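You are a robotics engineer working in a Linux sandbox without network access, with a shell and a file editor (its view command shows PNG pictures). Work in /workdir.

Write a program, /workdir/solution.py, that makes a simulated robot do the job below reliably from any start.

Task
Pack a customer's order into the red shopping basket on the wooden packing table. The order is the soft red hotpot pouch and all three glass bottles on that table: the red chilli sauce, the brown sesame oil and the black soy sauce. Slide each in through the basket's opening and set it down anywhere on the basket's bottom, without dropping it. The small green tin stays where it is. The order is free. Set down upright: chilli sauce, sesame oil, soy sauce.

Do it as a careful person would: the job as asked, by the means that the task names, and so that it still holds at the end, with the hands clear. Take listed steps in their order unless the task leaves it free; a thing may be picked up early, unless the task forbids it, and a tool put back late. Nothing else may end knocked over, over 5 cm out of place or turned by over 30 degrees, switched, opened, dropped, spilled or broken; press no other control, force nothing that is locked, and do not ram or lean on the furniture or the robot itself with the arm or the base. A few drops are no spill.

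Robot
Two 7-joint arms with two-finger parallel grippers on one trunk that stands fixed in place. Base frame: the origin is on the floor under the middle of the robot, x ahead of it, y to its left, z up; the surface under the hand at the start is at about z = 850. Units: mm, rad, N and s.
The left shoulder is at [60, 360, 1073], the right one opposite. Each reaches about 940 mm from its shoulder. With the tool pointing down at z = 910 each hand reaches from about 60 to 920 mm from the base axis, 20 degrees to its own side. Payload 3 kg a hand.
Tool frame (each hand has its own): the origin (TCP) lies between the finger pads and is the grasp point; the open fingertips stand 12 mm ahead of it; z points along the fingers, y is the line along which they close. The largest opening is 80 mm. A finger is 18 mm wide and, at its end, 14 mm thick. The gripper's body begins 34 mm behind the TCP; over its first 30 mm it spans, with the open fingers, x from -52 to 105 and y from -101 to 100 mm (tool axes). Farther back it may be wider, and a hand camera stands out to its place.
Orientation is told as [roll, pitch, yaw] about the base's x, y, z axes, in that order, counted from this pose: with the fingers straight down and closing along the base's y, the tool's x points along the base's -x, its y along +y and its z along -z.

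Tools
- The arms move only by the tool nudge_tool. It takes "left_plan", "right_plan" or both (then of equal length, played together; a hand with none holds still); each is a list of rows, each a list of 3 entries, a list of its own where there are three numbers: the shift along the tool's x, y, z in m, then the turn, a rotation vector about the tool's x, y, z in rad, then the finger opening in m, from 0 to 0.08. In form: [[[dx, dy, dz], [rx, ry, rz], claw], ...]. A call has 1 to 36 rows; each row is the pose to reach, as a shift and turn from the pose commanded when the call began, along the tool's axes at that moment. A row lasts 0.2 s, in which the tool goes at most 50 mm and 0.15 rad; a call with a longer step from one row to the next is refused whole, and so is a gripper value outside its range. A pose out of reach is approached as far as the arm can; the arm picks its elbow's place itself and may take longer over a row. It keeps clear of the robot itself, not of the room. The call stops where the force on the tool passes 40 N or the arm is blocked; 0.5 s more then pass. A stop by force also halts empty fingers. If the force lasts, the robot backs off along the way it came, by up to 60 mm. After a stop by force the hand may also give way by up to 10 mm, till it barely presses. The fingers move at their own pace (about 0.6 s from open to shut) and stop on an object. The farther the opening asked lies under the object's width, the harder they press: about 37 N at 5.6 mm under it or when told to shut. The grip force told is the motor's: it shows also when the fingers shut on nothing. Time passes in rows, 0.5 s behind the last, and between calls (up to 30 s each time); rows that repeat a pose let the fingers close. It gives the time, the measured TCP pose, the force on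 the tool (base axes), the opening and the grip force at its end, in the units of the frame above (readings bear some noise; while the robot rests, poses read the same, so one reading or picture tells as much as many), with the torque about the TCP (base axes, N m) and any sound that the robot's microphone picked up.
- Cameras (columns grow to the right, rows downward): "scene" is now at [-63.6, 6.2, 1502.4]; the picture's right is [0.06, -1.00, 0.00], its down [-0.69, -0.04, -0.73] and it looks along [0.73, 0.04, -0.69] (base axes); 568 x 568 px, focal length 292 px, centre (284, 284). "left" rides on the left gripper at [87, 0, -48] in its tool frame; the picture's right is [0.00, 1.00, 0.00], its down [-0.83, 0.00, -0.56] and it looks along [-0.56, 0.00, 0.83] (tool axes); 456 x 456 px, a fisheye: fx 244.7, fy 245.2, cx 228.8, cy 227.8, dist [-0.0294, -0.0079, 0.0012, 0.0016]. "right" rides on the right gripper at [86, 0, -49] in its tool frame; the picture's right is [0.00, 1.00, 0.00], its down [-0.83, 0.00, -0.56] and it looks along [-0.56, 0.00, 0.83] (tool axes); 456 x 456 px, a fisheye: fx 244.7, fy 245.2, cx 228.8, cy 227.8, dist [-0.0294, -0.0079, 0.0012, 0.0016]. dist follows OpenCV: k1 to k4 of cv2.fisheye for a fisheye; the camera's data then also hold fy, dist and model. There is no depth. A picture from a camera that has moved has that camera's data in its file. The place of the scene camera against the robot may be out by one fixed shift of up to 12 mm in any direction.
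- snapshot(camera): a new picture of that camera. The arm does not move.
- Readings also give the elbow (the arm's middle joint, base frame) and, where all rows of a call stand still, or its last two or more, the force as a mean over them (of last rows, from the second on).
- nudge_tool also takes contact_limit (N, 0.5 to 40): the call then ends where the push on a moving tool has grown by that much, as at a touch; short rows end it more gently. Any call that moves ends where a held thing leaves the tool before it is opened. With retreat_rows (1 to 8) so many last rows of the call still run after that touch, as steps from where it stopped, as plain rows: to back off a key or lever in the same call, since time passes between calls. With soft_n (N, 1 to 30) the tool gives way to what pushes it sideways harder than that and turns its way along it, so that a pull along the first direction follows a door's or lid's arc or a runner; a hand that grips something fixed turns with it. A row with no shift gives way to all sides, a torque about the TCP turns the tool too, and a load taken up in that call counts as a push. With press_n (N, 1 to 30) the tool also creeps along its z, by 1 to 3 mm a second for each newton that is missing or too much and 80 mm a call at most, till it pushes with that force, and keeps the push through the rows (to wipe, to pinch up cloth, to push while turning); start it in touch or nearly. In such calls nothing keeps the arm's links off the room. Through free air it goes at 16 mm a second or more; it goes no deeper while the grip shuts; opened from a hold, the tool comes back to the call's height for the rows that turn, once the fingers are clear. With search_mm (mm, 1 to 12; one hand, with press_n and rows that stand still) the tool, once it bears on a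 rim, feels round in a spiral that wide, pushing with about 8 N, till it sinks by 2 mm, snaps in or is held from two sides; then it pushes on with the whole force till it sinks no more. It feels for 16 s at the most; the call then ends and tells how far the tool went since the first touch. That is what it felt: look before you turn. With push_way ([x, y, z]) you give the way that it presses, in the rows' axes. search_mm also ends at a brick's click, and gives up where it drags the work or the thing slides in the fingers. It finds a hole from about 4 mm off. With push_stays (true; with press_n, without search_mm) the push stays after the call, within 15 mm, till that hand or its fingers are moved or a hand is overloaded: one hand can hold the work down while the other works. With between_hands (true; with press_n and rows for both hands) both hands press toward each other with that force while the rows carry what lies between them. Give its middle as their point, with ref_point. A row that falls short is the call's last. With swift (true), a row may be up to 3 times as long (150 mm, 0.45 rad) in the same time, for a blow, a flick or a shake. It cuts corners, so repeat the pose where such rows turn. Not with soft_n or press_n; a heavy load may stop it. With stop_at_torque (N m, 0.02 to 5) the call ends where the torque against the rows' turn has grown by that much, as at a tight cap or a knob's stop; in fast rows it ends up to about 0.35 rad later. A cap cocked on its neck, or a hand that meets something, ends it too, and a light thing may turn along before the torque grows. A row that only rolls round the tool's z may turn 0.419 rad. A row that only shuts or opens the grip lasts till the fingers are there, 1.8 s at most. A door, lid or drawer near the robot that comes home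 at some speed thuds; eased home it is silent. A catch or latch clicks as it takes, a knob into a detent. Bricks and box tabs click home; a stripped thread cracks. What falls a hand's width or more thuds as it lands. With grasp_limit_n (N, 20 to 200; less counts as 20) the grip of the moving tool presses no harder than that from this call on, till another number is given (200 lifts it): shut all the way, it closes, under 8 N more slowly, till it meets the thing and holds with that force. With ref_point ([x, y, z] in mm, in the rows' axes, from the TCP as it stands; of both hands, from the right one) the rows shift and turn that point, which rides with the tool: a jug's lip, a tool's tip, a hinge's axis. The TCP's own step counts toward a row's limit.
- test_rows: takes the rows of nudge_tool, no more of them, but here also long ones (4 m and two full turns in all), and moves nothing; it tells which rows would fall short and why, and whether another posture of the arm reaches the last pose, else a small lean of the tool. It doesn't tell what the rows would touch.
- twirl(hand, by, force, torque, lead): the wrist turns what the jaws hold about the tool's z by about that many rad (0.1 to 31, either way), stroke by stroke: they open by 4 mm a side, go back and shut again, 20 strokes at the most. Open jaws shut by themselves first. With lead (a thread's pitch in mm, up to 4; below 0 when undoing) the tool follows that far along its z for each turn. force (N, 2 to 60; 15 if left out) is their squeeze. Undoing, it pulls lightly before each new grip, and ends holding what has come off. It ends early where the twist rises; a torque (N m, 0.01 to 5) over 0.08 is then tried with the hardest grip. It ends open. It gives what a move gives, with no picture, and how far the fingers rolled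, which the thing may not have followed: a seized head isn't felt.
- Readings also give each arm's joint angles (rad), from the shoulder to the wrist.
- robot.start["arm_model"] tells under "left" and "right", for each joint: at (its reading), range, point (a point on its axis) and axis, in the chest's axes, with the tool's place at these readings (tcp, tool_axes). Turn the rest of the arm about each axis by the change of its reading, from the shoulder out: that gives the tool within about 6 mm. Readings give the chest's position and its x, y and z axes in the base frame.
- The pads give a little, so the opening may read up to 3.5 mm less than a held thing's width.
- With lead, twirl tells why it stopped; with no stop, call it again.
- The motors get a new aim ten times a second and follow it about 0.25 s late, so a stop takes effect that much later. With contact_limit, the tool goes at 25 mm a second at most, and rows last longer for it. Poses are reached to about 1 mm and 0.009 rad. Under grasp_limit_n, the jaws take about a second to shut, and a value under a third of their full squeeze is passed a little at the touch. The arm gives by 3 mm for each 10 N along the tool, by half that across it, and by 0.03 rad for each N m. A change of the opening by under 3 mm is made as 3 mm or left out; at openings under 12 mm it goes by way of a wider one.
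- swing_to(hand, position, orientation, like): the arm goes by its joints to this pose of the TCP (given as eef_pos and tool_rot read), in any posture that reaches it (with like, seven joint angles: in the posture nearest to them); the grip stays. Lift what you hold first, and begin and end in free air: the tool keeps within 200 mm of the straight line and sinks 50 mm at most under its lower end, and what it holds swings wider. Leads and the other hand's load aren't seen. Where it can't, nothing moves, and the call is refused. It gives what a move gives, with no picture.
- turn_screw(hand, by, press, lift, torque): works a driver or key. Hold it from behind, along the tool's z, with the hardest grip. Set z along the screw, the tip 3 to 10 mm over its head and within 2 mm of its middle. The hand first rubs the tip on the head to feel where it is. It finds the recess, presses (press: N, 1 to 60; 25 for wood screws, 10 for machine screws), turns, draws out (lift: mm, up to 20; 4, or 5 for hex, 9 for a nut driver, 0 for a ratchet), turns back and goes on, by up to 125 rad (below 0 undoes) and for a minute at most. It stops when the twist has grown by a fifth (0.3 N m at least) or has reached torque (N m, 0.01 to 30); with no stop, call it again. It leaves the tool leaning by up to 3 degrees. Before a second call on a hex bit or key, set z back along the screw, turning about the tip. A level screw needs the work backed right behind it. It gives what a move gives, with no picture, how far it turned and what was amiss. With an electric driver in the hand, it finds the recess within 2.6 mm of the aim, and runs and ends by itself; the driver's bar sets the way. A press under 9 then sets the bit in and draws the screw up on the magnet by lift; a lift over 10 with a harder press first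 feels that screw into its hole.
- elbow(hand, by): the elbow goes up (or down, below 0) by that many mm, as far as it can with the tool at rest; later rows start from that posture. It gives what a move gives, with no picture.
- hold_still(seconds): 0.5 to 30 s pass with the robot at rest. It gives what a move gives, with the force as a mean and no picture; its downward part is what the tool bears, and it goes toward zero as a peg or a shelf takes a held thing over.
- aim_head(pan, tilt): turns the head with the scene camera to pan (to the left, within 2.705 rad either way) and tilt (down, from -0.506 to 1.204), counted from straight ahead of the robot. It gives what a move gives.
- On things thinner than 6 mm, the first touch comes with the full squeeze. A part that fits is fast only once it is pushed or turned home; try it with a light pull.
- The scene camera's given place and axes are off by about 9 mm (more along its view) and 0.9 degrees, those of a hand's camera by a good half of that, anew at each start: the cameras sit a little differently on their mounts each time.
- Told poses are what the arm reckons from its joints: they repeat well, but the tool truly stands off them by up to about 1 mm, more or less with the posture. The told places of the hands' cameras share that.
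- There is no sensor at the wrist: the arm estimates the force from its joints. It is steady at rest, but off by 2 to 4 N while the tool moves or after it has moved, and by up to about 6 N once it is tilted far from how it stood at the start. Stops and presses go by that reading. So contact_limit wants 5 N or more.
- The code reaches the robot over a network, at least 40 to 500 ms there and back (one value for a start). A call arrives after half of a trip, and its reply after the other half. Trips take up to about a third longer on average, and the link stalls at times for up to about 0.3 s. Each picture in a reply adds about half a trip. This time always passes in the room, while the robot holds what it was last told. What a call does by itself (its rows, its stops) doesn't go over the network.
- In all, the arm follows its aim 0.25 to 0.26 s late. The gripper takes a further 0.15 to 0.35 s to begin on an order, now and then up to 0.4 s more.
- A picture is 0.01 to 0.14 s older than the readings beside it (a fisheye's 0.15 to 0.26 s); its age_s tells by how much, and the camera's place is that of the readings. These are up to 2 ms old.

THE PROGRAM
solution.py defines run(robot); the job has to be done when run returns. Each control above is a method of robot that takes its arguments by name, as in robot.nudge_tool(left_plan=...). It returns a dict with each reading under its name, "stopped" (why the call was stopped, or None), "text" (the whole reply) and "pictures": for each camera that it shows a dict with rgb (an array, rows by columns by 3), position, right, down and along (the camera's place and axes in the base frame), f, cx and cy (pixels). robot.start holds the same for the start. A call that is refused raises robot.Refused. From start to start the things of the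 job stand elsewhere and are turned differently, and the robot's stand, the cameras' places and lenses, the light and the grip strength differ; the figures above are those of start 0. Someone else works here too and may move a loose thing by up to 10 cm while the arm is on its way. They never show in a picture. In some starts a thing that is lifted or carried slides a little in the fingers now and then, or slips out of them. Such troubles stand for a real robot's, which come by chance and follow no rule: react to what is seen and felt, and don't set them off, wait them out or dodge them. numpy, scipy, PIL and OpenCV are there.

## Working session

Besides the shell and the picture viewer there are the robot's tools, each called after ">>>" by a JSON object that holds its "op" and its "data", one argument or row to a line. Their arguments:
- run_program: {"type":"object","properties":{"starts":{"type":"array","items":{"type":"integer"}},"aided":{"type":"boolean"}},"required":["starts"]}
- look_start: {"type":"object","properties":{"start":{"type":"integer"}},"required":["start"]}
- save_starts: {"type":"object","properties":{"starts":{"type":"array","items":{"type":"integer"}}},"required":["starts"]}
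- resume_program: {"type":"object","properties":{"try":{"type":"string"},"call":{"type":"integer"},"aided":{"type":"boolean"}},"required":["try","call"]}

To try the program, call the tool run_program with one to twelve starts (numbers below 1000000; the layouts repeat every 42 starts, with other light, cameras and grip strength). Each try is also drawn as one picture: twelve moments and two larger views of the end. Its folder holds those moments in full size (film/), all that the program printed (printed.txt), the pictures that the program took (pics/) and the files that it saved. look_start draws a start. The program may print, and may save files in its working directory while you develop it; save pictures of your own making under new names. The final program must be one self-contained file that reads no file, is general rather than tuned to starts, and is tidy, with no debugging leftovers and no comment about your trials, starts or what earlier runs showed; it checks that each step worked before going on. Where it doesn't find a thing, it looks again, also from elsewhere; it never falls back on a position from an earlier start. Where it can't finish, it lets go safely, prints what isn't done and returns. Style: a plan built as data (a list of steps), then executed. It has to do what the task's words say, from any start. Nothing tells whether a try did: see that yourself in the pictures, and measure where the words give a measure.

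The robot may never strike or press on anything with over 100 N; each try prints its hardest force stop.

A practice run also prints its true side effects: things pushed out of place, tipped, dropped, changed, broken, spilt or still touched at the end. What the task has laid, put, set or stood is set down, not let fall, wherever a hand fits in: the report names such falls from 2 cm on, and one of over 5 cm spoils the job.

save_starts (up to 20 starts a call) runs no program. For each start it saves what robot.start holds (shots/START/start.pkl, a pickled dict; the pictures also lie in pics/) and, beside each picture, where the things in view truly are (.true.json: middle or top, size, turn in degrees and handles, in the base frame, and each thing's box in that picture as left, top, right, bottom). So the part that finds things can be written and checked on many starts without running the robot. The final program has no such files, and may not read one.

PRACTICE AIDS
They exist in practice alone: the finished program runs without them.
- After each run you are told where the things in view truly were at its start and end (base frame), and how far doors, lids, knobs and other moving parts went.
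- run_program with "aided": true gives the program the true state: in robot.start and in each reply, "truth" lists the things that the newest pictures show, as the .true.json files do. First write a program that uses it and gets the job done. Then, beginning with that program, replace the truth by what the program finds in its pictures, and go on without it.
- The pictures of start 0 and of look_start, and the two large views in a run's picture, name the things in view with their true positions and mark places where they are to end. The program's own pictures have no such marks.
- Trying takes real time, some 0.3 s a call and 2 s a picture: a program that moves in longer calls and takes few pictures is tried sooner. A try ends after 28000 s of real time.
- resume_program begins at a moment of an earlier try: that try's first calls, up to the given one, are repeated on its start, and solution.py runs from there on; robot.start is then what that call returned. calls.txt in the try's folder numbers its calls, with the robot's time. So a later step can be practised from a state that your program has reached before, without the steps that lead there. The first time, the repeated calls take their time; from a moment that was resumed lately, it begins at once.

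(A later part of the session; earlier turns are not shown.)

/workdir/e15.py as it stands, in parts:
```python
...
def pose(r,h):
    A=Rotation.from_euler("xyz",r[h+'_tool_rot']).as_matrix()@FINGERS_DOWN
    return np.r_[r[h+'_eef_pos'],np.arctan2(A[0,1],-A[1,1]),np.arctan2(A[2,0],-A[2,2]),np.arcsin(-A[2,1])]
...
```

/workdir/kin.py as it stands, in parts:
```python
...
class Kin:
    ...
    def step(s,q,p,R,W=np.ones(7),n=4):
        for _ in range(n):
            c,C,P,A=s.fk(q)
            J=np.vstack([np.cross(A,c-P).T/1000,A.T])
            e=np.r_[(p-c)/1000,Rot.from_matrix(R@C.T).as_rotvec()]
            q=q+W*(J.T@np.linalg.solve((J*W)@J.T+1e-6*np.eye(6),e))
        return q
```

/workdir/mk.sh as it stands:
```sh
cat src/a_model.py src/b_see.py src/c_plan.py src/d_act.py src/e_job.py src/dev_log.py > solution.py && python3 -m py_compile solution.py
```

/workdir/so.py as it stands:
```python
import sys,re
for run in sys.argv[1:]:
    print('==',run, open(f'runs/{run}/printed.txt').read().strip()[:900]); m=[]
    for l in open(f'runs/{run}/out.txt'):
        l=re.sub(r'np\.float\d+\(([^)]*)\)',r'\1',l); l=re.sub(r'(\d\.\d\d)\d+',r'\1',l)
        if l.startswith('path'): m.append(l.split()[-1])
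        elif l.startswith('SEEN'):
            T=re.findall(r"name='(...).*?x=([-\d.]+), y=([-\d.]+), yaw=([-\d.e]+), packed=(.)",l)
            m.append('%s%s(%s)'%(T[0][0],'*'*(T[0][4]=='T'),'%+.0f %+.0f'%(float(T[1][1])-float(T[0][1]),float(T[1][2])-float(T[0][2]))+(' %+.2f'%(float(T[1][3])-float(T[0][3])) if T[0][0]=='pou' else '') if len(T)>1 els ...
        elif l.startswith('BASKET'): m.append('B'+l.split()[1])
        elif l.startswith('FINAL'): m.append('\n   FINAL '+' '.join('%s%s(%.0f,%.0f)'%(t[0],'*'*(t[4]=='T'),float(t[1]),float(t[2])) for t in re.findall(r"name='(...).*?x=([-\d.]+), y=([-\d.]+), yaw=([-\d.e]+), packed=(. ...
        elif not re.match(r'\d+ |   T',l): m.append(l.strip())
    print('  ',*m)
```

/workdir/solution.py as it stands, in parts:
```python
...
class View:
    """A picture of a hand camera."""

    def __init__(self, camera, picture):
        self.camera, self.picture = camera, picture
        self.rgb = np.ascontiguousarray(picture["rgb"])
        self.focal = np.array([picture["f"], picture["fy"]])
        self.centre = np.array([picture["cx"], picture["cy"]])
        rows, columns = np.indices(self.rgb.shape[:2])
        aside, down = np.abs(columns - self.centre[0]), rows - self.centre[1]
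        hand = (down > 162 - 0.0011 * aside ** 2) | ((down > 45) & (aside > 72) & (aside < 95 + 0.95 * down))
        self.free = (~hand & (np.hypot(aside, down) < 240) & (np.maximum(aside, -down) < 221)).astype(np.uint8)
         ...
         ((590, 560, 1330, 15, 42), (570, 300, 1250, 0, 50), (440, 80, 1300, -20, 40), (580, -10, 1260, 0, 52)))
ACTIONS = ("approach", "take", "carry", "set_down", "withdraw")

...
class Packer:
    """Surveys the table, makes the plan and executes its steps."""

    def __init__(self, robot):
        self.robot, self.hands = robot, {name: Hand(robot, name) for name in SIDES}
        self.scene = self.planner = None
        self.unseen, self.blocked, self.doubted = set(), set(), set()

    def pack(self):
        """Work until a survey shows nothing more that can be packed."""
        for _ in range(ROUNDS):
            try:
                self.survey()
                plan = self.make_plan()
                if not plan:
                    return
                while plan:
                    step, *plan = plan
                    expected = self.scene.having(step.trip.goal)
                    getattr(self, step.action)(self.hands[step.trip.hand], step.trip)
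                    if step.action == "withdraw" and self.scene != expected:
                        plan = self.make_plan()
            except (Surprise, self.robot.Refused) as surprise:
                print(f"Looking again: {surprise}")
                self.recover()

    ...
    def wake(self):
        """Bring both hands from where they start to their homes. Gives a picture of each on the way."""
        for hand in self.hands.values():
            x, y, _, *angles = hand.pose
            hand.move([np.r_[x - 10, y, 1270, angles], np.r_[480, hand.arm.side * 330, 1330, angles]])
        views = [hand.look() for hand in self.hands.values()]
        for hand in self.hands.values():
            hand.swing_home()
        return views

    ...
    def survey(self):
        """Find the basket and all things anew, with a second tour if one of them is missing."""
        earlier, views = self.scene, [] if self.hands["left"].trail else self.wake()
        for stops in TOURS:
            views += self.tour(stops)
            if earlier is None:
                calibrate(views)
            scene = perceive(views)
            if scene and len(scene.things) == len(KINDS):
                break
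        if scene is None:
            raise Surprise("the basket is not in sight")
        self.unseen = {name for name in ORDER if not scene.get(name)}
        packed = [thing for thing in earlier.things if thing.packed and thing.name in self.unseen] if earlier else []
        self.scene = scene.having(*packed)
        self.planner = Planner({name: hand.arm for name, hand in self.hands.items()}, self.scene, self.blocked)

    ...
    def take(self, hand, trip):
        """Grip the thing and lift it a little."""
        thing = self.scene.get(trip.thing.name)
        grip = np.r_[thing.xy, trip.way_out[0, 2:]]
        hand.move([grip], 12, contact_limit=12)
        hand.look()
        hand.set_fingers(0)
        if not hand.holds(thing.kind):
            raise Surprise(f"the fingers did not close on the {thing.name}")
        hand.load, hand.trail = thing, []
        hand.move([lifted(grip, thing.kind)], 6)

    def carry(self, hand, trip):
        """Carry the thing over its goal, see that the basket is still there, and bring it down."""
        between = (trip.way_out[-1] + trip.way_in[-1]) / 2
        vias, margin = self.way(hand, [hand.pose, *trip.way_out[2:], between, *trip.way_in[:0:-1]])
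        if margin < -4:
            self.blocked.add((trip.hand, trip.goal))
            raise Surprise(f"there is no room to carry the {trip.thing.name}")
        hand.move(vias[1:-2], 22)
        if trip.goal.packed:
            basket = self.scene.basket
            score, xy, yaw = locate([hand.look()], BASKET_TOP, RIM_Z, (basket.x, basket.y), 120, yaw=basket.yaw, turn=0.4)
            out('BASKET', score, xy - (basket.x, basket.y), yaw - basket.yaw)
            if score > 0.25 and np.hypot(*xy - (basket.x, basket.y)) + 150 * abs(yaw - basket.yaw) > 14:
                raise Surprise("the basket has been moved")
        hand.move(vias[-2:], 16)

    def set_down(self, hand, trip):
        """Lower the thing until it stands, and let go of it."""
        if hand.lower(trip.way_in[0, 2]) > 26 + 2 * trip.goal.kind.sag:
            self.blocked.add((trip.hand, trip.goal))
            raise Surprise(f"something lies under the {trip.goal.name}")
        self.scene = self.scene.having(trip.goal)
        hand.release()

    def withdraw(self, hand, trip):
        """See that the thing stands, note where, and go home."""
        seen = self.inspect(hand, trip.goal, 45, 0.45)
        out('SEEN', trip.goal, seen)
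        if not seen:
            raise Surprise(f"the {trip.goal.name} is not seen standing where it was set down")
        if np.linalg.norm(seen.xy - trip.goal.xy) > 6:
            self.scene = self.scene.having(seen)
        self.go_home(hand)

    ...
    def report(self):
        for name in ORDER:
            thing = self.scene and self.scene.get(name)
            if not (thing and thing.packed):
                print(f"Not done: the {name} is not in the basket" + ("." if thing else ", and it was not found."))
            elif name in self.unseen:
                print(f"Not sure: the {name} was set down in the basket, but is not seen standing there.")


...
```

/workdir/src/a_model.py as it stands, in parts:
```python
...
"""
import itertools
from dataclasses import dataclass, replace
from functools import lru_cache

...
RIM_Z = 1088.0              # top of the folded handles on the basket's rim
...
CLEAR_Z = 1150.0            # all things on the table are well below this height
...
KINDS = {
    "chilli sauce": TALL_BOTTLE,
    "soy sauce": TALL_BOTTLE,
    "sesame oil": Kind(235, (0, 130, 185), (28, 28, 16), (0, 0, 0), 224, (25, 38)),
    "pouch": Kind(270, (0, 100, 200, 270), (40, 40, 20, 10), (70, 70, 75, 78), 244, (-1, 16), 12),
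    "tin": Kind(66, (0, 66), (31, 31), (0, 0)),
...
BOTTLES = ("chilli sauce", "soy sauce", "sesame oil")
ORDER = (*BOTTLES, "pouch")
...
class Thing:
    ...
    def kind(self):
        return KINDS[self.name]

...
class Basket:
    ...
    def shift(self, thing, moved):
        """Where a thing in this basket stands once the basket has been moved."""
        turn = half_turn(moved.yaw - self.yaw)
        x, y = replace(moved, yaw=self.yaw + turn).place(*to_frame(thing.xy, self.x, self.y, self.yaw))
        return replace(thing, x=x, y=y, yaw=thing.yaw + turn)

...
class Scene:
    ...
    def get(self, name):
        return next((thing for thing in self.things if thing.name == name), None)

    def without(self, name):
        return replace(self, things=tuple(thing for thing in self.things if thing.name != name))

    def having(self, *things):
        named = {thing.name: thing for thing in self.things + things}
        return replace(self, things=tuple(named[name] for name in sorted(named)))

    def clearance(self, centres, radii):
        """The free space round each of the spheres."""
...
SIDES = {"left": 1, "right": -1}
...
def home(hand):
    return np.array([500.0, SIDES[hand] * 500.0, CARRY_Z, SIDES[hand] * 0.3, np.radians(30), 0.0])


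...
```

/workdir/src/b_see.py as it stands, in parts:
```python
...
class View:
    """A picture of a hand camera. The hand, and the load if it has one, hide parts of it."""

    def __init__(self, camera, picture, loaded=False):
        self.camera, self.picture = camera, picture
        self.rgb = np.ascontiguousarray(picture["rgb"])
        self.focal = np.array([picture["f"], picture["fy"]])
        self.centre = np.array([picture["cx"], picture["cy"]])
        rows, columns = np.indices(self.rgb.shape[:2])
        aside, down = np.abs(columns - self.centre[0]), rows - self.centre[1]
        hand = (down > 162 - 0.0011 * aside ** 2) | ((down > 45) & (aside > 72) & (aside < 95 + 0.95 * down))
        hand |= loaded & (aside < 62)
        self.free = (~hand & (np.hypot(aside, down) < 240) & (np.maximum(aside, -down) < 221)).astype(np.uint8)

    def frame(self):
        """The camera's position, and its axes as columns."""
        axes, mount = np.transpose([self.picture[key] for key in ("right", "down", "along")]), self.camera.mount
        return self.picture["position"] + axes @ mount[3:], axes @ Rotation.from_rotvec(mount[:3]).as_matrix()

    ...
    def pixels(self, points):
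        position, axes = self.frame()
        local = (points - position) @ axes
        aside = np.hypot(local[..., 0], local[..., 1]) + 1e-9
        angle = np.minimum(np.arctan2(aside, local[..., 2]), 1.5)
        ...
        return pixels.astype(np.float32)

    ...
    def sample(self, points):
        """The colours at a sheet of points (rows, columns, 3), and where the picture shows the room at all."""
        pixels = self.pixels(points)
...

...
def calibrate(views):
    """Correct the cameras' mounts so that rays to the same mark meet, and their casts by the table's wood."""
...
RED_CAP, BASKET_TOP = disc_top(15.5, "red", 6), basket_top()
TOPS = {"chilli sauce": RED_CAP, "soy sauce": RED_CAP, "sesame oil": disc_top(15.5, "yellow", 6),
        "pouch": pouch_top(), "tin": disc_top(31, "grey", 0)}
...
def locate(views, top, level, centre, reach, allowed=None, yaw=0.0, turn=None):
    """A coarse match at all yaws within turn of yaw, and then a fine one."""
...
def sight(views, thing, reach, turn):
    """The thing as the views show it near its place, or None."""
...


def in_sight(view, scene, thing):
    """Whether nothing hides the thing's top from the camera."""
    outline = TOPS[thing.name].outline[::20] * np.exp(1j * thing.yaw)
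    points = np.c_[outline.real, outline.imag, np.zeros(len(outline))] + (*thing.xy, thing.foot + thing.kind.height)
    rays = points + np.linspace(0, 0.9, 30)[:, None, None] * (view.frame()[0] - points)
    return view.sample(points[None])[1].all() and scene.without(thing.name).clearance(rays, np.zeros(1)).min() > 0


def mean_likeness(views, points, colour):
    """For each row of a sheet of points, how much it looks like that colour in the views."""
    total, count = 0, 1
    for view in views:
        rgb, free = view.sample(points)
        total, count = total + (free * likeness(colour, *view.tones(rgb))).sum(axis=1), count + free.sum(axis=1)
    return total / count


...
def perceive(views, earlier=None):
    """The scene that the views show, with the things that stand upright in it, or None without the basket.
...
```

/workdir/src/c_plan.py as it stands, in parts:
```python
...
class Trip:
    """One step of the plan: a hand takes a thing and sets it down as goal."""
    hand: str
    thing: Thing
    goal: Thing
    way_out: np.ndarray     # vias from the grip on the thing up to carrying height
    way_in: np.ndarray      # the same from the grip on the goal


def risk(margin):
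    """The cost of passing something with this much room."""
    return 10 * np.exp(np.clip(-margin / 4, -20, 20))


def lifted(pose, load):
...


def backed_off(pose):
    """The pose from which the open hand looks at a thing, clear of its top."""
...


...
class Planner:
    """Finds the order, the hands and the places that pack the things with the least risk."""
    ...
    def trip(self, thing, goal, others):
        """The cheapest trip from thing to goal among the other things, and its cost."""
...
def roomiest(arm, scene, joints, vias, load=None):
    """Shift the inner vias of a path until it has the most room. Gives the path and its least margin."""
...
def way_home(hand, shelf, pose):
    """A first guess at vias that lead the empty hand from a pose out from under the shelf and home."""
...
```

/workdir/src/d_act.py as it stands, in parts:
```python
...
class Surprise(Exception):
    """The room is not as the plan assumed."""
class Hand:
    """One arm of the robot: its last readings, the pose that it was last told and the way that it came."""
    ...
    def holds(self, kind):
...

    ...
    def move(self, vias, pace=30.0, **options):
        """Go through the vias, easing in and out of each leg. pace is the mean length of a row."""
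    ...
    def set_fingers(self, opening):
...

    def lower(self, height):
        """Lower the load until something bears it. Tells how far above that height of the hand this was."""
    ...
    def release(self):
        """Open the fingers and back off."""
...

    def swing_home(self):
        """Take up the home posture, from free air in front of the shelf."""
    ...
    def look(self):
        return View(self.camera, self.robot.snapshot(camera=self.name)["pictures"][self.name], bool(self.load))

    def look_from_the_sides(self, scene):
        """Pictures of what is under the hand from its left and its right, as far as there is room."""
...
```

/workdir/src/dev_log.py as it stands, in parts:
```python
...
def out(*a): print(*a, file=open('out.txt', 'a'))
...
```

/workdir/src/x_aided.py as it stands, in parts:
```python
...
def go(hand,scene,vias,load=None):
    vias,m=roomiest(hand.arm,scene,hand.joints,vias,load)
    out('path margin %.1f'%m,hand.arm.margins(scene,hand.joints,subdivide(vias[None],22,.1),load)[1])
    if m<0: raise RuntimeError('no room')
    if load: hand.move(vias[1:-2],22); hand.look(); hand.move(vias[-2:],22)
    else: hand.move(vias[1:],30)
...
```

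```bash
cd /workdir && python3 - <<'E'
p='src/b_see.py'; s=open(p).read()
s=s.replace('''    """A picture of a hand camera. The hand, and the load if it has one, hide parts of it."""

    def __init__(self, camera, picture, loaded=False):''','''    """A picture of a hand camera."""

    def __init__(self, camera, picture):''')
s=s.replace('''        hand |= loaded & (aside < 62)
''','')
old=s[s.index('def in_sight('):s.index('def mean_likeness(')]
new='''def in_sight(view, scene, thing, loaded):
    """Whether nothing hides the thing's top from the camera. A load hides the picture's middle columns."""
    outline = TOPS[thing.name].outline[::20]
    points = np.c_[outline.real, outline.imag, np.zeros(len(outline))] + (*thing.xy, thing.foot + thing.kind.height)
    if loaded and np.abs(view.pixels(points)[:, 0] - view.centre[0]).min() < 62:
        return False
    rays = points + np.linspace(0, 0.9, 30)[:, None, None] * (view.frame()[0] - points)
    return view.sample(points[None])[1].all() and scene.without(thing.name).clearance(rays, np.zeros(1)).min() > 0


'''
s=s.replace(old,new)
open(p,'w').write(s)
p='src/d_act.py'; s=open(p).read()
s=s.replace(''', bool(self.load))''',''')''')
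open(p,'w').write(s)
p='src/a_model.py'; s=open(p).read()
s=s.replace('import itertools\n','import itertools\nfrom collections import Counter\n')
open(p,'w').write(s)

p='src/c_plan.py'; s=open(p).read()
s=s.replace('''    way_in: np.ndarray      # the same from the grip on the goal
''','''    way_in: np.ndarray      # the same from the grip on the goal

    @property
    def outcome(self):
        """The goal, turned as the hand turns the thing."""
        return replace(self.goal, yaw=self.thing.yaw + self.way_in[0, 3] - self.way_out[0, 3])
''')
open(p,'w').write(s)
E
cat > src/e_job.py <<'E'


# ------------------------------------------------------------------ the job

ROUNDS = 10                 # surveys at the most
# Poses of the left hand (x, y, z, heading and lean in degrees) for a survey, and for a second look.
TOURS = (((610, 440, 1280, 15, 52), (460, 240, 1372, 10, 30), (610, 130, 1270, -15, 52), (560, -40, 1372, -30, 33)),
         ((590, 560, 1330, 15, 42), (570, 300, 1250, 0, 50), (440, 80, 1300, -20, 40), (580, -10, 1260, 0, 52)))
ACTIONS = ("approach", "take", "carry", "set_down", "withdraw")


@dataclass(frozen=True)
class Step:
    action: str             # the method of Packer that does the step and checks it
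    trip: Trip


class Packer:
    """Surveys the table, makes the plan and executes its steps."""

    def __init__(self, robot):
        self.hands = {name: Hand(robot, name) for name in SIDES}
        self.troubles = (Surprise, robot.Refused)
        self.scene = self.planner = None
        self.unseen, self.blocked, self.doubts = set(), set(), Counter()

    def pack(self):
        """Work until a survey shows nothing more that can be packed."""
        for _ in range(ROUNDS):
            try:
                self.survey()
                plan = self.make_plan()
                if not plan:
                    return
                self.execute(plan)
            except self.troubles as trouble:
                print(f"Looking again: {trouble}.")
                if not all([self.recover(hand) for hand in self.hands.values()]):
                    return

    def make_plan(self):
        _, trips = self.planner.plan(self.scene)
        out('PLAN', [(t.hand[0], t.thing.name[:3], t.goal.xy.round()) for t in trips])
        return [Step(action, trip) for trip in trips for action in ACTIONS]

    def execute(self, plan):
        """Do the steps. The rest is planned anew when a thing has come to stand off its goal."""
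        while plan:
            step, *plan = plan
            getattr(self, step.action)(self.hands[step.trip.hand], step.trip)
            if step.action == ACTIONS[-1] and step.trip.goal not in self.scene.things:
                plan = self.make_plan()

    # -------------------------------------------------------------- looking

    def wake(self):
        """Bring both hands from where they start to their homes. Gives a picture of each on the way."""
        for hand in self.hands.values():
            x, y, _, *angles = hand.pose
            hand.move([np.r_[x - 10, y, 1270, angles], np.r_[480, hand.arm.side * 330, 1330, angles]])
        views = [hand.look() for hand in self.hands.values()]
        for hand in self.hands.values():
            hand.swing_home()
        return views

    def tour(self, stops):
        views = []
        for hand in self.hands.values():
            views.append(hand.look())
            for x, y, z, heading, lean in stops:
                side = hand.arm.side
                hand.move([np.array([x, side * y, z, side * np.radians(heading), np.radians(lean), 0])])
                views.append(hand.look())
            hand.move([home(hand.name)])
            hand.swing_home()
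        return views

    def survey(self):
        """Find the basket and all things anew, with a second tour if one of them is missing."""
        earlier, views = self.scene, [] if self.hands["left"].trail else self.wake()
        for stops in TOURS:
            views += self.tour(stops)
            if earlier is None:
                calibrate(views)
            scene = perceive(views, earlier)
            out('SURVEY', scene)
            if scene and len(scene.things) == len(KINDS):
                break
        if scene is None:
            raise Surprise("the basket is not in sight")
        self.unseen = {name for name in ORDER if not scene.get(name)}
        hidden = [thing for thing in earlier.things if thing.packed and thing.name in self.unseen] if earlier else []
        self.scene = scene.having(*(earlier.basket.shift(thing, scene.basket) for thing in hidden))
        self.planner = Planner({name: hand.arm for name, hand in self.hands.items()}, self.scene, self.blocked)

    def inspect(self, hand, view, thing, reach, turn):
        """Find a thing from close by. The pouch, and what isn't seen at once, is looked at from the sides too."""
        seen = None if thing.name == "pouch" else sight([view], thing, reach, turn)
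        return seen or sight([view] + hand.look_from_the_sides(self.scene), thing, reach, turn)

    def doubt(self, name):
        """Call for a new survey. What two more surveys have shown is believed over a single picture."""
        self.doubts[name] += 1
        if self.doubts[name] <= 2:
            raise Surprise(f"the {name} is not seen where it was")

    def check_neighbours(self, hand, view, name):
        """See that the rigid things in plain sight near the hand stand where they stood."""
        scene = self.scene.without(name) if hand.load else self.scene
        for other in scene.without(name).without("pouch").things:
            near = np.linalg.norm(other.xy - hand.pose[:2]) < 320
            if near and in_sight(view, scene, other, hand.load) and not sight([view], other, 10, 0):
                self.doubt(other.name)

    def check_basket(self, view):
        basket = self.scene.basket
        score, xy, yaw = locate([view], BASKET_TOP, RIM_Z, (basket.x, basket.y), 120, yaw=basket.yaw, turn=0.4)
        out('BASKET', score, xy - (basket.x, basket.y), yaw - basket.yaw)
        if score < 0.25 or np.hypot(*xy - (basket.x, basket.y)) + 150 * abs(yaw - basket.yaw) > 15:
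            self.doubt("basket")

    # -------------------------------------------------------------- the steps

    def way(self, hand, vias):
        """The vias, shifted so that the hand and its load have the most room, and that room."""
        scene, load = (self.scene.without(hand.load.name), hand.load.kind) if hand.load else (self.scene, None)
        vias, margin = roomiest(hand.arm, scene, hand.joints, vias, load)
        out('path margin %.1f' % margin)
        return vias, margin

    def approach(self, hand, trip):
        """Bring the hand over the thing and see that it and its neighbours stand where they stood."""
        thing = trip.thing
        vias, margin = self.way(hand, way_home(hand.name, self.scene.shelf, backed_off(trip.way_out[0]))[::-1])
        if margin < 0:
            self.blocked.add((trip.hand, thing))
            raise Surprise(f"there is no room on the way to the {thing.name}")
        hand.move(vias[1:])
        view = hand.look()
        seen = self.inspect(hand, view, thing, 30, 0.3)
        out('SEEN', trip.thing, seen)
        if seen and np.linalg.norm(seen.xy - thing.xy) < (22 if thing.name == "pouch" else 9):
            self.scene = self.scene.having(replace(thing, x=(seen.x + thing.x) / 2, y=(seen.y + thing.y) / 2))
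        else:
            self.doubt(thing.name)
        self.check_neighbours(hand, view, thing.name)

    def take(self, hand, trip):
        """Grip the thing and lift it a little."""
        thing = self.scene.get(trip.thing.name)
        grip = np.r_[thing.xy, trip.way_out[0, 2:]]
        hand.move([grip], 12, contact_limit=12)
        hand.set_fingers(0)
        if not hand.holds(thing.kind):
            raise Surprise(f"the fingers did not close on the {thing.name}")
        hand.load, hand.trail = thing, []
        hand.move([lifted(grip, thing.kind)], 6)

    def carry(self, hand, trip):
        """Carry the thing over its goal, see that nothing has been moved there, and bring it down."""
        between = (trip.way_out[-1] + trip.way_in[-1]) / 2
        vias, margin = self.way(hand, [hand.pose, *trip.way_out[2:], between, *trip.way_in[:0:-1]])
        if margin < -4:
            self.blocked.add((trip.hand, trip.goal))
            raise Surprise(f"there is no room to carry the {trip.thing.name}")
        hand.move(vias[1:-2], 22)
        view = hand.look()
        if trip.goal.packed:
            self.check_basket(view)
        self.check_neighbours(hand, view, trip.thing.name)
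        hand.move(vias[-2:], 16)

    def set_down(self, hand, trip):
        """Lower the thing until it stands, and let go of it."""
        if hand.lower(trip.way_in[0, 2]) > 26 + 2 * trip.goal.kind.sag:
            self.blocked.add((trip.hand, trip.goal))
            raise Surprise(f"something lies under the {trip.goal.name}")
        self.scene = self.scene.having(trip.outcome)
        hand.release()

    def withdraw(self, hand, trip):
        """See that the thing stands, note where, and go home."""
        seen = self.inspect(hand, hand.look(), trip.outcome, 50, 0.45)
        out('SEEN', trip.outcome, seen)
        if not seen:
            raise Surprise(f"the {trip.goal.name} is not seen standing where it was set down")
        on_goal = seen.name in BOTTLES and np.linalg.norm(seen.xy - trip.goal.xy) < 6
        self.scene = self.scene.having(trip.goal if on_goal else seen)
        self.go_home(hand)

    def go_home(self, hand):
        if self.scene and np.abs(hand.pose - home(hand.name)).max() > 0.01:
            hand.move(self.way(hand, way_home(hand.name, self.scene.shelf, hand.pose))[0][1:])
        hand.swing_home()

    # -------------------------------------------------------------- giving up a trip

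    def recover(self, hand):
        """Put back what the hand holds and go home. Tells whether the hand got there.

        A load goes back along the way it came or, if that is barred, straight down.
        """
        way_back = hand.trail[:0:-1]
        for vias in (way_back, [], []):
            try:
                if hand.load:
                    hand.move(vias, 16)
                    hand.lower(hand.load.foot + hand.load.kind.grip_height)
                if hand.pose[2] < CLEAR_Z or not hand.opening:
                    hand.release()
                self.go_home(hand)
                return True
            except self.troubles as trouble:
                print(f"On the way back, {trouble}.")
        return False

    def report(self):
        for name in ORDER:
            thing = self.scene and self.scene.get(name)
            if not (thing and thing.packed):
                print(f"Not done: the {name} is not in the basket" + ("." if thing else ", and it was not found."))
            elif name in self.unseen:
                print(f"Not sure: the {name} was set down in the basket, but is not seen standing there.")


def run(robot):
    packer = Packer(robot)
    packer.pack()
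    packer.report()
    out('FINAL', packer.scene)
E
sh mk.sh && sed -i "s/elif not re.match(r'\\\\d+ |   T',l)/elif not re.match(r'\\\\d+ |   T|PLAN|SURVEY',l)/" so.py && grep -n "PLAN" so.py
```

```text
12:        elif not re.match(r'\d+ |   T|PLAN|SURVEY',l): m.append(l.strip())
```

>>> {"op": "run_program", "data": {
  "starts": [25,4,7,12,13,18,19,20,22,23]
}}

```text
start 25: the program ran to its end; ended at 615 s after 277 calls; force stops 0; side effects: none; picture: runs/014_start25/film.png
truly, at the start (base frame, mm): chilli sauce bottle middle [605.0, -61.0, 975.0], turned 92.0 degrees; basket top [805.0, -170.0, 854.0], turned 90.0 degrees; sesame oil bottle middle [547.0, 384.0, 968.0], turned 94.0 degrees; hotpot base pouch middle [865.0, 150.0, 985.0], turned 0.0 degrees; soy sauce bottle middle [777.0, 402.0, 975.0], turned 162.0 degrees; shopping basket right handle middle [804.0, -8.0, 1084.0], turned to 90.0 degrees (shut 90.0, open -12.0); shopping basket left handle middle [804.0, -332.0, 1084.0], turned to 90.0 degrees (shut 90.0, open -12.0); mint tin middle [685.0, 450.0, 883.0], turned 0.0 degrees; shopping basket middle [805.0, -170.0, 965.0], turned 90.0 degrees; small dark soy carton middle [900.0, -250.0, 1470.0], turned -91.0 degrees
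truly, at the end (base frame, mm): chilli sauce bottle middle [860.0, -131.0, 979.0], turned 35.0 degrees; basket top [805.0, -170.0, 854.0], turned 90.0 degrees; sesame oil bottle middle [858.0, -51.0, 971.0], turned 64.0 degrees; hotpot base pouch middle [768.0, -251.0, 988.0]; soy sauce bottle middle [749.0, -47.0, 979.0], turned 127.0 degrees; small cooking wine carton middle [900.0, 590.0, 1470.0], turned -89.0 degrees
truly, parts that move: shopping basket right handle turns from 90 (shut) to -12 (open) degrees: 90 at the start, 90 to 90 on the way, 90 at the end; shopping basket left handle turns from 90 (shut) to -12 (open) degrees: 90 at the start, 90 to 90 on the way, 90 at the end; packing table third bay top drawer slides from 0 (shut) to 336 (open) mm: 0 at the start, 0 to 0 on the way, 0 at the end
Looking again: the basket is not seen where it was.
Looking again: the basket is not seen where it was.

start 4: the program ran to its end; ended at 449 s after 195 calls; force stops 0; side effects: none; picture: runs/014_start4/film.png
truly, at the start (base frame, mm): chilli sauce bottle middle [771.0, 84.0, 975.0], turned -89.0 degrees; basket top [679.0, -307.0, 854.0], turned -77.0 degrees; sesame oil bottle middle [799.0, 197.0, 968.0], turned -87.0 degrees; hotpot base pouch middle [950.0, 148.0, 985.0], turned 1.0 degrees; soy sauce bottle middle [943.0, 250.0, 975.0], turned -177.0 degrees; shopping basket left handle middle [643.0, -149.0, 1084.0], turned to 90.0 degrees (shut 90.0, open -12.0); shopping basket middle [679.0, -307.0, 965.0], turned -77.0 degrees; shopping basket right handle middle [717.0, -464.0, 1084.0], turned to 90.0 degrees (shut 90.0, open -12.0); mint tin middle [719.0, 450.0, 883.0], turned 0.0 degrees; small noodle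 carton middle [900.0, 310.0, 1470.0], turned -86.0 degrees; small vinegar carton middle [900.0, 30.0, 1470.0], turned -91.0 degrees; small dark soy carton middle [900.0, -250.0, 1470.0], turned -91.0 degrees
truly, at the end (base frame, mm): chilli sauce bottle middle [761.0, -410.0, 979.0], turned -125.0 degrees; basket top [679.0, -307.0, 854.0], turned -77.0 degrees; sesame oil bottle middle [742.0, -332.0, 971.0], turned -149.0 degrees; hotpot base pouch middle [658.0, -212.0, 988.0]; soy sauce bottle middle [649.0, -434.0, 979.0], turned 120.0 degrees; shopping basket right handle middle [717.0, -464.0, 1084.0], turned to 90.0 degrees (shut 90.0, open -12.0); small cooking wine carton middle [900.0, 590.0, 1470.0], turned -89.0 degrees
truly, parts that move: shopping basket left handle turns from 90 (shut) to -12 (open) degrees: 90 at the start, 90 to 90 on the way, 90 at the end; shopping basket right handle turns from 90 (shut) to -12 (open) degrees: 90 at the start, 90 to 90 on the way, 90 at the end; packing table third bay top drawer slides from 0 (shut) to 336 (open) mm: 0 at the start, 0 to 0 on the way, 0 at the end

start 7: the program ran to its end; ended at 392 s after 208 calls; force stops 0; side effects: none; picture: runs/014_start7/film.png
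truly, at the start (base frame, mm): chilli sauce bottle middle [570.0, 53.0, 975.0], turned 0.0 degrees; basket top [727.0, -305.0, 854.0], turned 103.0 degrees; sesame oil bottle middle [655.0, 376.0, 968.0], turned 4.0 degrees; hotpot base pouch middle [690.0, 132.0, 985.0], turned 88.0 degrees; soy sauce bottle middle [806.0, 342.0, 975.0], turned -12.0 degrees; shopping basket right handle middle [690.0, -148.0, 1084.0], turned to 90.0 degrees (shut 90.0, open -12.0); shopping basket middle [727.0, -305.0, 965.0], turned 103.0 degrees; shopping basket left handle middle [762.0, -463.0, 1084.0], turned to 90.0 degrees (shut 90.0, open -12.0); mint tin middle [570.0, 353.0, 883.0], turned 0.0 degrees
truly, at the end (base frame, mm): chilli sauce bottle middle [754.0, -172.0, 979.0], turned -24.0 degrees; basket top [727.0, -305.0, 854.0], turned 103.0 degrees; sesame oil bottle middle [663.0, -281.0, 971.0], turned -113.0 degrees; hotpot base pouch middle [728.0, -384.0, 988.0]; soy sauce bottle middle [642.0, -203.0, 979.0], turned -39.0 degrees; shopping basket left handle middle [762.0, -463.0, 1084.0], turned to 90.0 degrees (shut 90.0, open -12.0); small cooking wine carton middle [900.0, 590.0, 1470.0], turned -89.0 degrees
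truly, parts that move: shopping basket right handle turns from 90 (shut) to -12 (open) degrees: 90 at the start, 90 to 90 on the way, 90 at the end; shopping basket left handle turns from 90 (shut) to -12 (open) degrees: 90 at the start, 90 to 90 on the way, 90 at the end; packing table third bay top drawer slides from 0 (shut) to 336 (open) mm: 0 at the start, 0 to 0 on the way, 0 at the end

start 12: the program ran to its end; ended at 370 s after 194 calls; force stops 0; side effects: none; picture: runs/014_start12/film.png
truly, at the start (base frame, mm): chilli sauce bottle middle [605.0, 44.0, 975.0], turned -90.0 degrees; basket top [709.0, -278.0, 854.0], turned 46.0 degrees; sesame oil bottle middle [621.0, 414.0, 968.0], turned 7.0 degrees; hotpot base pouch middle [685.0, 203.0, 985.0], turned 2.0 degrees; soy sauce bottle middle [819.0, 248.0, 975.0], turned -112.0 degrees; shopping basket left handle middle [595.0, -393.0, 1084.0], turned to 90.0 degrees (shut 90.0, open -12.0); shopping basket right handle middle [821.0, -161.0, 1084.0], turned to 90.0 degrees (shut 90.0, open -12.0); mint tin middle [533.0, 400.0, 883.0], turned 0.0 degrees; shopping basket middle [709.0, -278.0, 965.0], turned 46.0 degrees; small dark soy carton middle [900.0, -300.0, 1470.0], turned -91.0 degrees; small vinegar carton middle [900.0, -20.0, 1470.0], turned -91.0 degrees
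truly, at the end (base frame, mm): chilli sauce bottle middle [584.0, -325.0, 979.0], turned -122.0 degrees; basket top [709.0, -278.0, 854.0], turned 46.0 degrees; sesame oil bottle middle [720.0, -347.0, 971.0], turned -75.0 degrees; hotpot base pouch middle [797.0, -200.0, 988.0]; soy sauce bottle middle [665.0, -403.0, 979.0], turned -171.0 degrees; shopping basket left handle middle [595.0, -393.0, 1084.0], turned to 90.0 degrees (shut 90.0, open -12.0); small cooking wine carton middle [900.0, 540.0, 1470.0], turned -89.0 degrees
truly, parts that move: shopping basket left handle turns from 90 (shut) to -12 (open) degrees: 90 at the start, 90 to 90 on the way, 90 at the end; shopping basket right handle turns from 90 (shut) to -12 (open) degrees: 90 at the start, 90 to 90 on the way, 90 at the end; packing table third bay top drawer slides from 0 (shut) to 336 (open) mm: 0 at the start, 0 to 0 on the way, 0 at the end

start 13: the program ran to its end; ended at 560 s after 257 calls; force stops 0; side effects: none; picture: runs/014_start13/film.png
truly, at the start (base frame, mm): chilli sauce bottle middle [520.0, 95.0, 975.0], turned 0.0 degrees; basket top [661.0, -237.0, 854.0], turned 23.0 degrees; sesame oil bottle middle [433.0, 103.0, 968.0], turned -94.0 degrees; hotpot base pouch middle [783.0, 196.0, 985.0], turned -89.0 degrees; soy sauce bottle middle [612.0, 289.0, 975.0], turned 179.0 degrees; shopping basket left handle middle [512.0, -300.0, 1084.0], turned to 90.0 degrees (shut 90.0, open -12.0); shopping basket middle [661.0, -237.0, 965.0], turned 23.0 degrees; shopping basket right handle middle [809.0, -172.0, 1084.0], turned to 90.0 degrees (shut 90.0, open -12.0); mint tin middle [520.0, 395.0, 883.0], turned 0.0 degrees; small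 noodle carton middle [850.0, 310.0, 1470.0], turned -86.0 degrees; packing table third bay top drawer middle [546.0, -171.0, 706.0], slid to 0.0 (shut 0.0, open 336.0); small dark soy carton middle [850.0, -250.0, 1470.0], turned -91.0 degrees
truly, at the end (base frame, mm): chilli sauce bottle middle [573.0, -335.0, 979.0], turned -42.0 degrees; basket top [661.0, -237.0, 854.0], turned 23.0 degrees; sesame oil bottle middle [719.0, -272.0, 971.0], turned -153.0 degrees; hotpot base pouch middle [723.0, -158.0, 988.0]; soy sauce bottle middle [527.0, -236.0, 979.0], turned 150.0 degrees; shopping basket left handle middle [512.0, -300.0, 1084.0], turned to 90.0 degrees (shut 90.0, open -12.0); small cooking wine carton middle [850.0, 590.0, 1470.0], turned -89.0 degrees; small noodle carton middle [850.0, 310.0, 1470.0], turned -86.0 degrees; small dark soy carton middle [850.0, -250.0, 1470.0], turned -91.0 degrees
truly, parts that move: shopping basket left handle turns from 90 (shut) to -12 (open) degrees: 90 at the start, 90 to 90 on the way, 90 at the end; shopping basket right handle turns from 90 (shut) to -12 (open) degrees: 90 at the start, 90 to 90 on the way, 90 at the end; packing table third bay top drawer slides from 0 (shut) to 336 (open) mm: 0 at the start, 0 to 0 on the way, 0 at the end
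Looking again: the fingers did not close on the pouch.
Looking again: there is no room to carry the pouch.

start 18: the program ran to its end; ended at 350 s after 150 calls; force stops 0; side effects: none; picture: runs/014_start18/film.png
truly, at the start (base frame, mm): chilli sauce bottle middle [547.0, -4.0, 975.0], turned 87.0 degrees; basket top [655.0, -369.0, 854.0], turned -179.0 degrees; sesame oil bottle middle [693.0, 73.0, 968.0], turned 95.0 degrees; hotpot base pouch middle [700.0, -6.0, 985.0], turned 0.0 degrees; soy sauce bottle middle [449.0, 86.0, 975.0], turned 69.0 degrees; shopping basket right handle middle [493.0, -374.0, 1084.0], turned to 90.0 degrees (shut 90.0, open -12.0); shopping basket middle [655.0, -369.0, 965.0], turned -179.0 degrees; small vinegar carton middle [850.0, 30.0, 1470.0], turned -91.0 degrees; shopping basket left handle middle [817.0, -367.0, 1084.0], turned to 90.0 degrees (shut 90.0, open -12.0); mint tin middle [520.0, 294.0, 883.0], turned 0.0 degrees; small noodle carton middle [850.0, 310.0, 1470.0], turned -86.0 degrees
truly, at the end (base frame, mm): chilli sauce bottle middle [693.0, -310.0, 979.0], turned 56.0 degrees; basket top [655.0, -369.0, 854.0], turned -179.0 degrees; sesame oil bottle middle [535.0, -316.0, 971.0], turned 19.0 degrees; hotpot base pouch middle [565.0, -418.0, 988.0]; soy sauce bottle middle [778.0, -423.0, 979.0], turned 3.0 degrees; shopping basket right handle middle [493.0, -374.0, 1084.0], turned to 90.0 degrees (shut 90.0, open -12.0); small cooking wine carton middle [850.0, 590.0, 1470.0], turned -89.0 degrees; small noodle carton middle [850.0, 310.0, 1470.0], turned -86.0 degrees; small dark soy carton middle [850.0, -250.0, 1470.0], turned -91.0 degrees; shopping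 basket left handle middle [817.0, -367.0, 1084.0], turned to 90.0 degrees (shut 90.0, open -12.0)
truly, parts that move: shopping basket right handle turns from 90 (shut) to -12 (open) degrees: 90 at the start, 90 to 90 on the way, 90 at the end; shopping basket left handle turns from 90 (shut) to -12 (open) degrees: 90 at the start, 90 to 90 on the way, 90 at the end; packing table third bay top drawer slides from 0 (shut) to 336 (open) mm: 0 at the start, 0 to 0 on the way, 0 at the end

start 19: the program ran to its end; ended at 279 s after 152 calls; force stops 0; side effects: none; picture: runs/014_start19/film.png
truly, at the start (base frame, mm): chilli sauce bottle middle [543.0, 150.0, 975.0], turned 0.0 degrees; basket top [610.0, -264.0, 854.0], turned 89.0 degrees; sesame oil bottle middle [581.0, 237.0, 968.0], turned 3.0 degrees; hotpot base pouch middle [723.0, 150.0, 985.0], turned 0.0 degrees; soy sauce bottle middle [698.0, 354.0, 975.0], turned 78.0 degrees; shopping basket right handle middle [613.0, -102.0, 1084.0], turned to 90.0 degrees (shut 90.0, open -12.0); shopping basket middle [610.0, -264.0, 965.0], turned 89.0 degrees; shopping basket left handle middle [605.0, -426.0, 1084.0], turned to 90.0 degrees (shut 90.0, open -12.0); mint tin middle [543.0, 450.0, 883.0], turned 0.0 degrees
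truly, at the end (base frame, mm): chilli sauce bottle middle [666.0, -227.0, 979.0], turned -34.0 degrees; basket top [610.0, -264.0, 854.0], turned 89.0 degrees; sesame oil bottle middle [556.0, -149.0, 971.0], turned -44.0 degrees; hotpot base pouch middle [611.0, -377.0, 988.0]; soy sauce bottle middle [557.0, -232.0, 979.0], turned 28.0 degrees; shopping basket left handle middle [605.0, -426.0, 1084.0], turned to 90.0 degrees (shut 90.0, open -12.0)
truly, parts that move: shopping basket right handle turns from 90 (shut) to -12 (open) degrees: 90 at the start, 90 to 90 on the way, 90 at the end; shopping basket left handle turns from 90 (shut) to -12 (open) degrees: 90 at the start, 90 to 90 on the way, 90 at the end; packing table third bay top drawer slides from 0 (shut) to 336 (open) mm: 0 at the start, 0 to 0 on the way, 0 at the end

start 20: the program ran to its end; ended at 307 s after 150 calls; force stops 0; side effects: none; picture: runs/014_start20/film.png
truly, at the start (base frame, mm): chilli sauce bottle middle [537.0, 281.0, 975.0], turned 87.0 degrees; sesame oil bottle middle [639.0, 421.0, 968.0], turned 171.0 degrees; hotpot base pouch middle [750.0, 278.0, 985.0], turned 0.0 degrees; soy sauce bottle middle [796.0, 460.0, 975.0], turned 87.0 degrees; shopping basket right handle middle [612.0, -53.0, 1084.0], turned to 90.0 degrees (shut 90.0, open -12.0); mint tin middle [570.0, 578.0, 883.0], turned 0.0 degrees
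truly, at the end (base frame, mm): chilli sauce bottle middle [796.0, 51.0, 979.0], turned 75.0 degrees; sesame oil bottle middle [822.0, -58.0, 971.0], turned 136.0 degrees; hotpot base pouch middle [685.0, -29.0, 988.0]; soy sauce bottle middle [874.0, 70.0, 979.0], turned 60.0 degrees; small cooking wine carton middle [900.0, 590.0, 1470.0], turned -89.0 degrees
truly, parts that move: shopping basket right handle turns from 90 (shut) to -12 (open) degrees: 90 at the start, 90 to 90 on the way, 90 at the end; shopping basket left handle turns from 90 (shut) to -12 (open) degrees: 90 at the start, 90 to 90 on the way, 90 at the end; packing table third bay top drawer slides from 0 (shut) to 336 (open) mm: 0 at the start, 0 to 0 on the way, 0 at the end

start 22: the program ran to its end; ended at 330 s after 152 calls; force stops 0; side effects: none; picture: runs/014_start22/film.png
truly, at the start (base frame, mm): chilli sauce bottle middle [560.0, 150.0, 975.0], turned 0.0 degrees; basket top [658.0, -171.0, 854.0], turned -110.0 degrees; sesame oil bottle middle [482.0, 167.0, 968.0], turned -178.0 degrees; hotpot base pouch middle [740.0, 150.0, 985.0], turned 0.0 degrees; soy sauce bottle middle [700.0, 259.0, 975.0], turned -72.0 degrees; shopping basket right handle middle [604.0, -323.0, 1084.0], turned to 90.0 degrees (shut 90.0, open -12.0); shopping basket left handle middle [714.0, -19.0, 1084.0], turned to 90.0 degrees (shut 90.0, open -12.0); shopping basket middle [658.0, -171.0, 965.0], turned -110.0 degrees; mint tin middle [560.0, 450.0, 883.0], turned 0.0 degrees; small noodle carton middle [850.0, 310.0, 1470.0], turned -86.0 degrees; small dark soy carton middle [850.0, -250.0, 1470.0], turned -91.0 degrees; packing table third bay top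 drawer middle [546.0, -171.0, 706.0], slid to 0.0 (shut 0.0, open 336.0)
truly, at the end (base frame, mm): chilli sauce bottle middle [560.0, -265.0, 979.0], turned -35.0 degrees; basket top [658.0, -171.0, 854.0], turned -110.0 degrees; sesame oil bottle middle [696.0, -228.0, 971.0], turned 142.0 degrees; hotpot base pouch middle [684.0, -96.0, 988.0]; soy sauce bottle middle [667.0, -303.0, 979.0], turned -109.0 degrees; shopping basket right handle middle [604.0, -323.0, 1084.0], turned to 90.0 degrees (shut 90.0, open -12.0); small cooking wine carton middle [850.0, 590.0, 1470.0], turned -89.0 degrees; small noodle carton middle [850.0, 310.0, 1470.0], turned -86.0 degrees; small dark soy carton middle [850.0, -250.0, 1470.0], turned -91.0 degrees
truly, parts that move: shopping basket right handle turns from 90 (shut) to -12 (open) degrees: 90 at the start, 90 to 90 on the way, 90 at the end; shopping basket left handle turns from 90 (shut) to -12 (open) degrees: 90 at the start, 90 to 90 on the way, 90 at the end; packing table third bay top drawer slides from 0 (shut) to 336 (open) mm: 0 at the start, 0 to 0 on the way, 0 at the end

start 23: the program ran to its end; ended at 314 s after 152 calls; force stops 0; side effects: none; picture: runs/014_start23/film.png
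truly, at the start (base frame, mm): chilli sauce bottle middle [417.0, 150.0, 975.0], turned 0.0 degrees; basket top [656.0, -254.0, 854.0], turned -26.0 degrees; sesame oil bottle middle [552.0, 319.0, 968.0], turned -84.0 degrees; hotpot base pouch middle [597.0, 150.0, 985.0], turned 0.0 degrees; soy sauce bottle middle [651.0, 423.0, 975.0], turned -156.0 degrees; shopping basket left handle middle [511.0, -183.0, 1084.0], turned to 90.0 degrees (shut 90.0, open -12.0); shopping basket middle [656.0, -254.0, 965.0], turned -26.0 degrees; shopping basket right handle middle [802.0, -323.0, 1084.0], turned to 90.0 degrees (shut 90.0, open -12.0); mint tin middle [417.0, 450.0, 883.0], turned 0.0 degrees; small dark soy carton middle [850.0, -250.0, 1470.0], turned -91.0 degrees
truly, at the end (base frame, mm): chilli sauce bottle middle [522.0, -253.0, 979.0], turned -42.0 degrees; basket top [656.0, -254.0, 854.0], turned -26.0 degrees; sesame oil bottle middle [569.0, -153.0, 971.0], turned -139.0 degrees; hotpot base pouch middle [710.0, -331.0, 988.0]; soy sauce bottle middle [643.0, -188.0, 979.0], turned 141.0 degrees; small cooking wine carton middle [850.0, 590.0, 1470.0], turned -89.0 degrees; small noodle carton middle [850.0, 310.0, 1470.0], turned -86.0 degrees; shopping basket left handle middle [511.0, -183.0, 1084.0], turned to 90.0 degrees (shut 90.0, open -12.0); small dark soy carton middle [850.0, -250.0, 1470.0], turned -91.0 degrees
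truly, parts that move: shopping basket left handle turns from 90 (shut) to -12 (open) degrees: 90 at the start, 90 to 90 on the way, 90 at the end; shopping basket right handle turns from 90 (shut) to -12 (open) degrees: 90 at the start, 90 to 90 on the way, 90 at the end; packing table third bay top drawer slides from 0 (shut) to 336 (open) mm: 0 at the start, 0 to 0 on the way, 0 at the end
```

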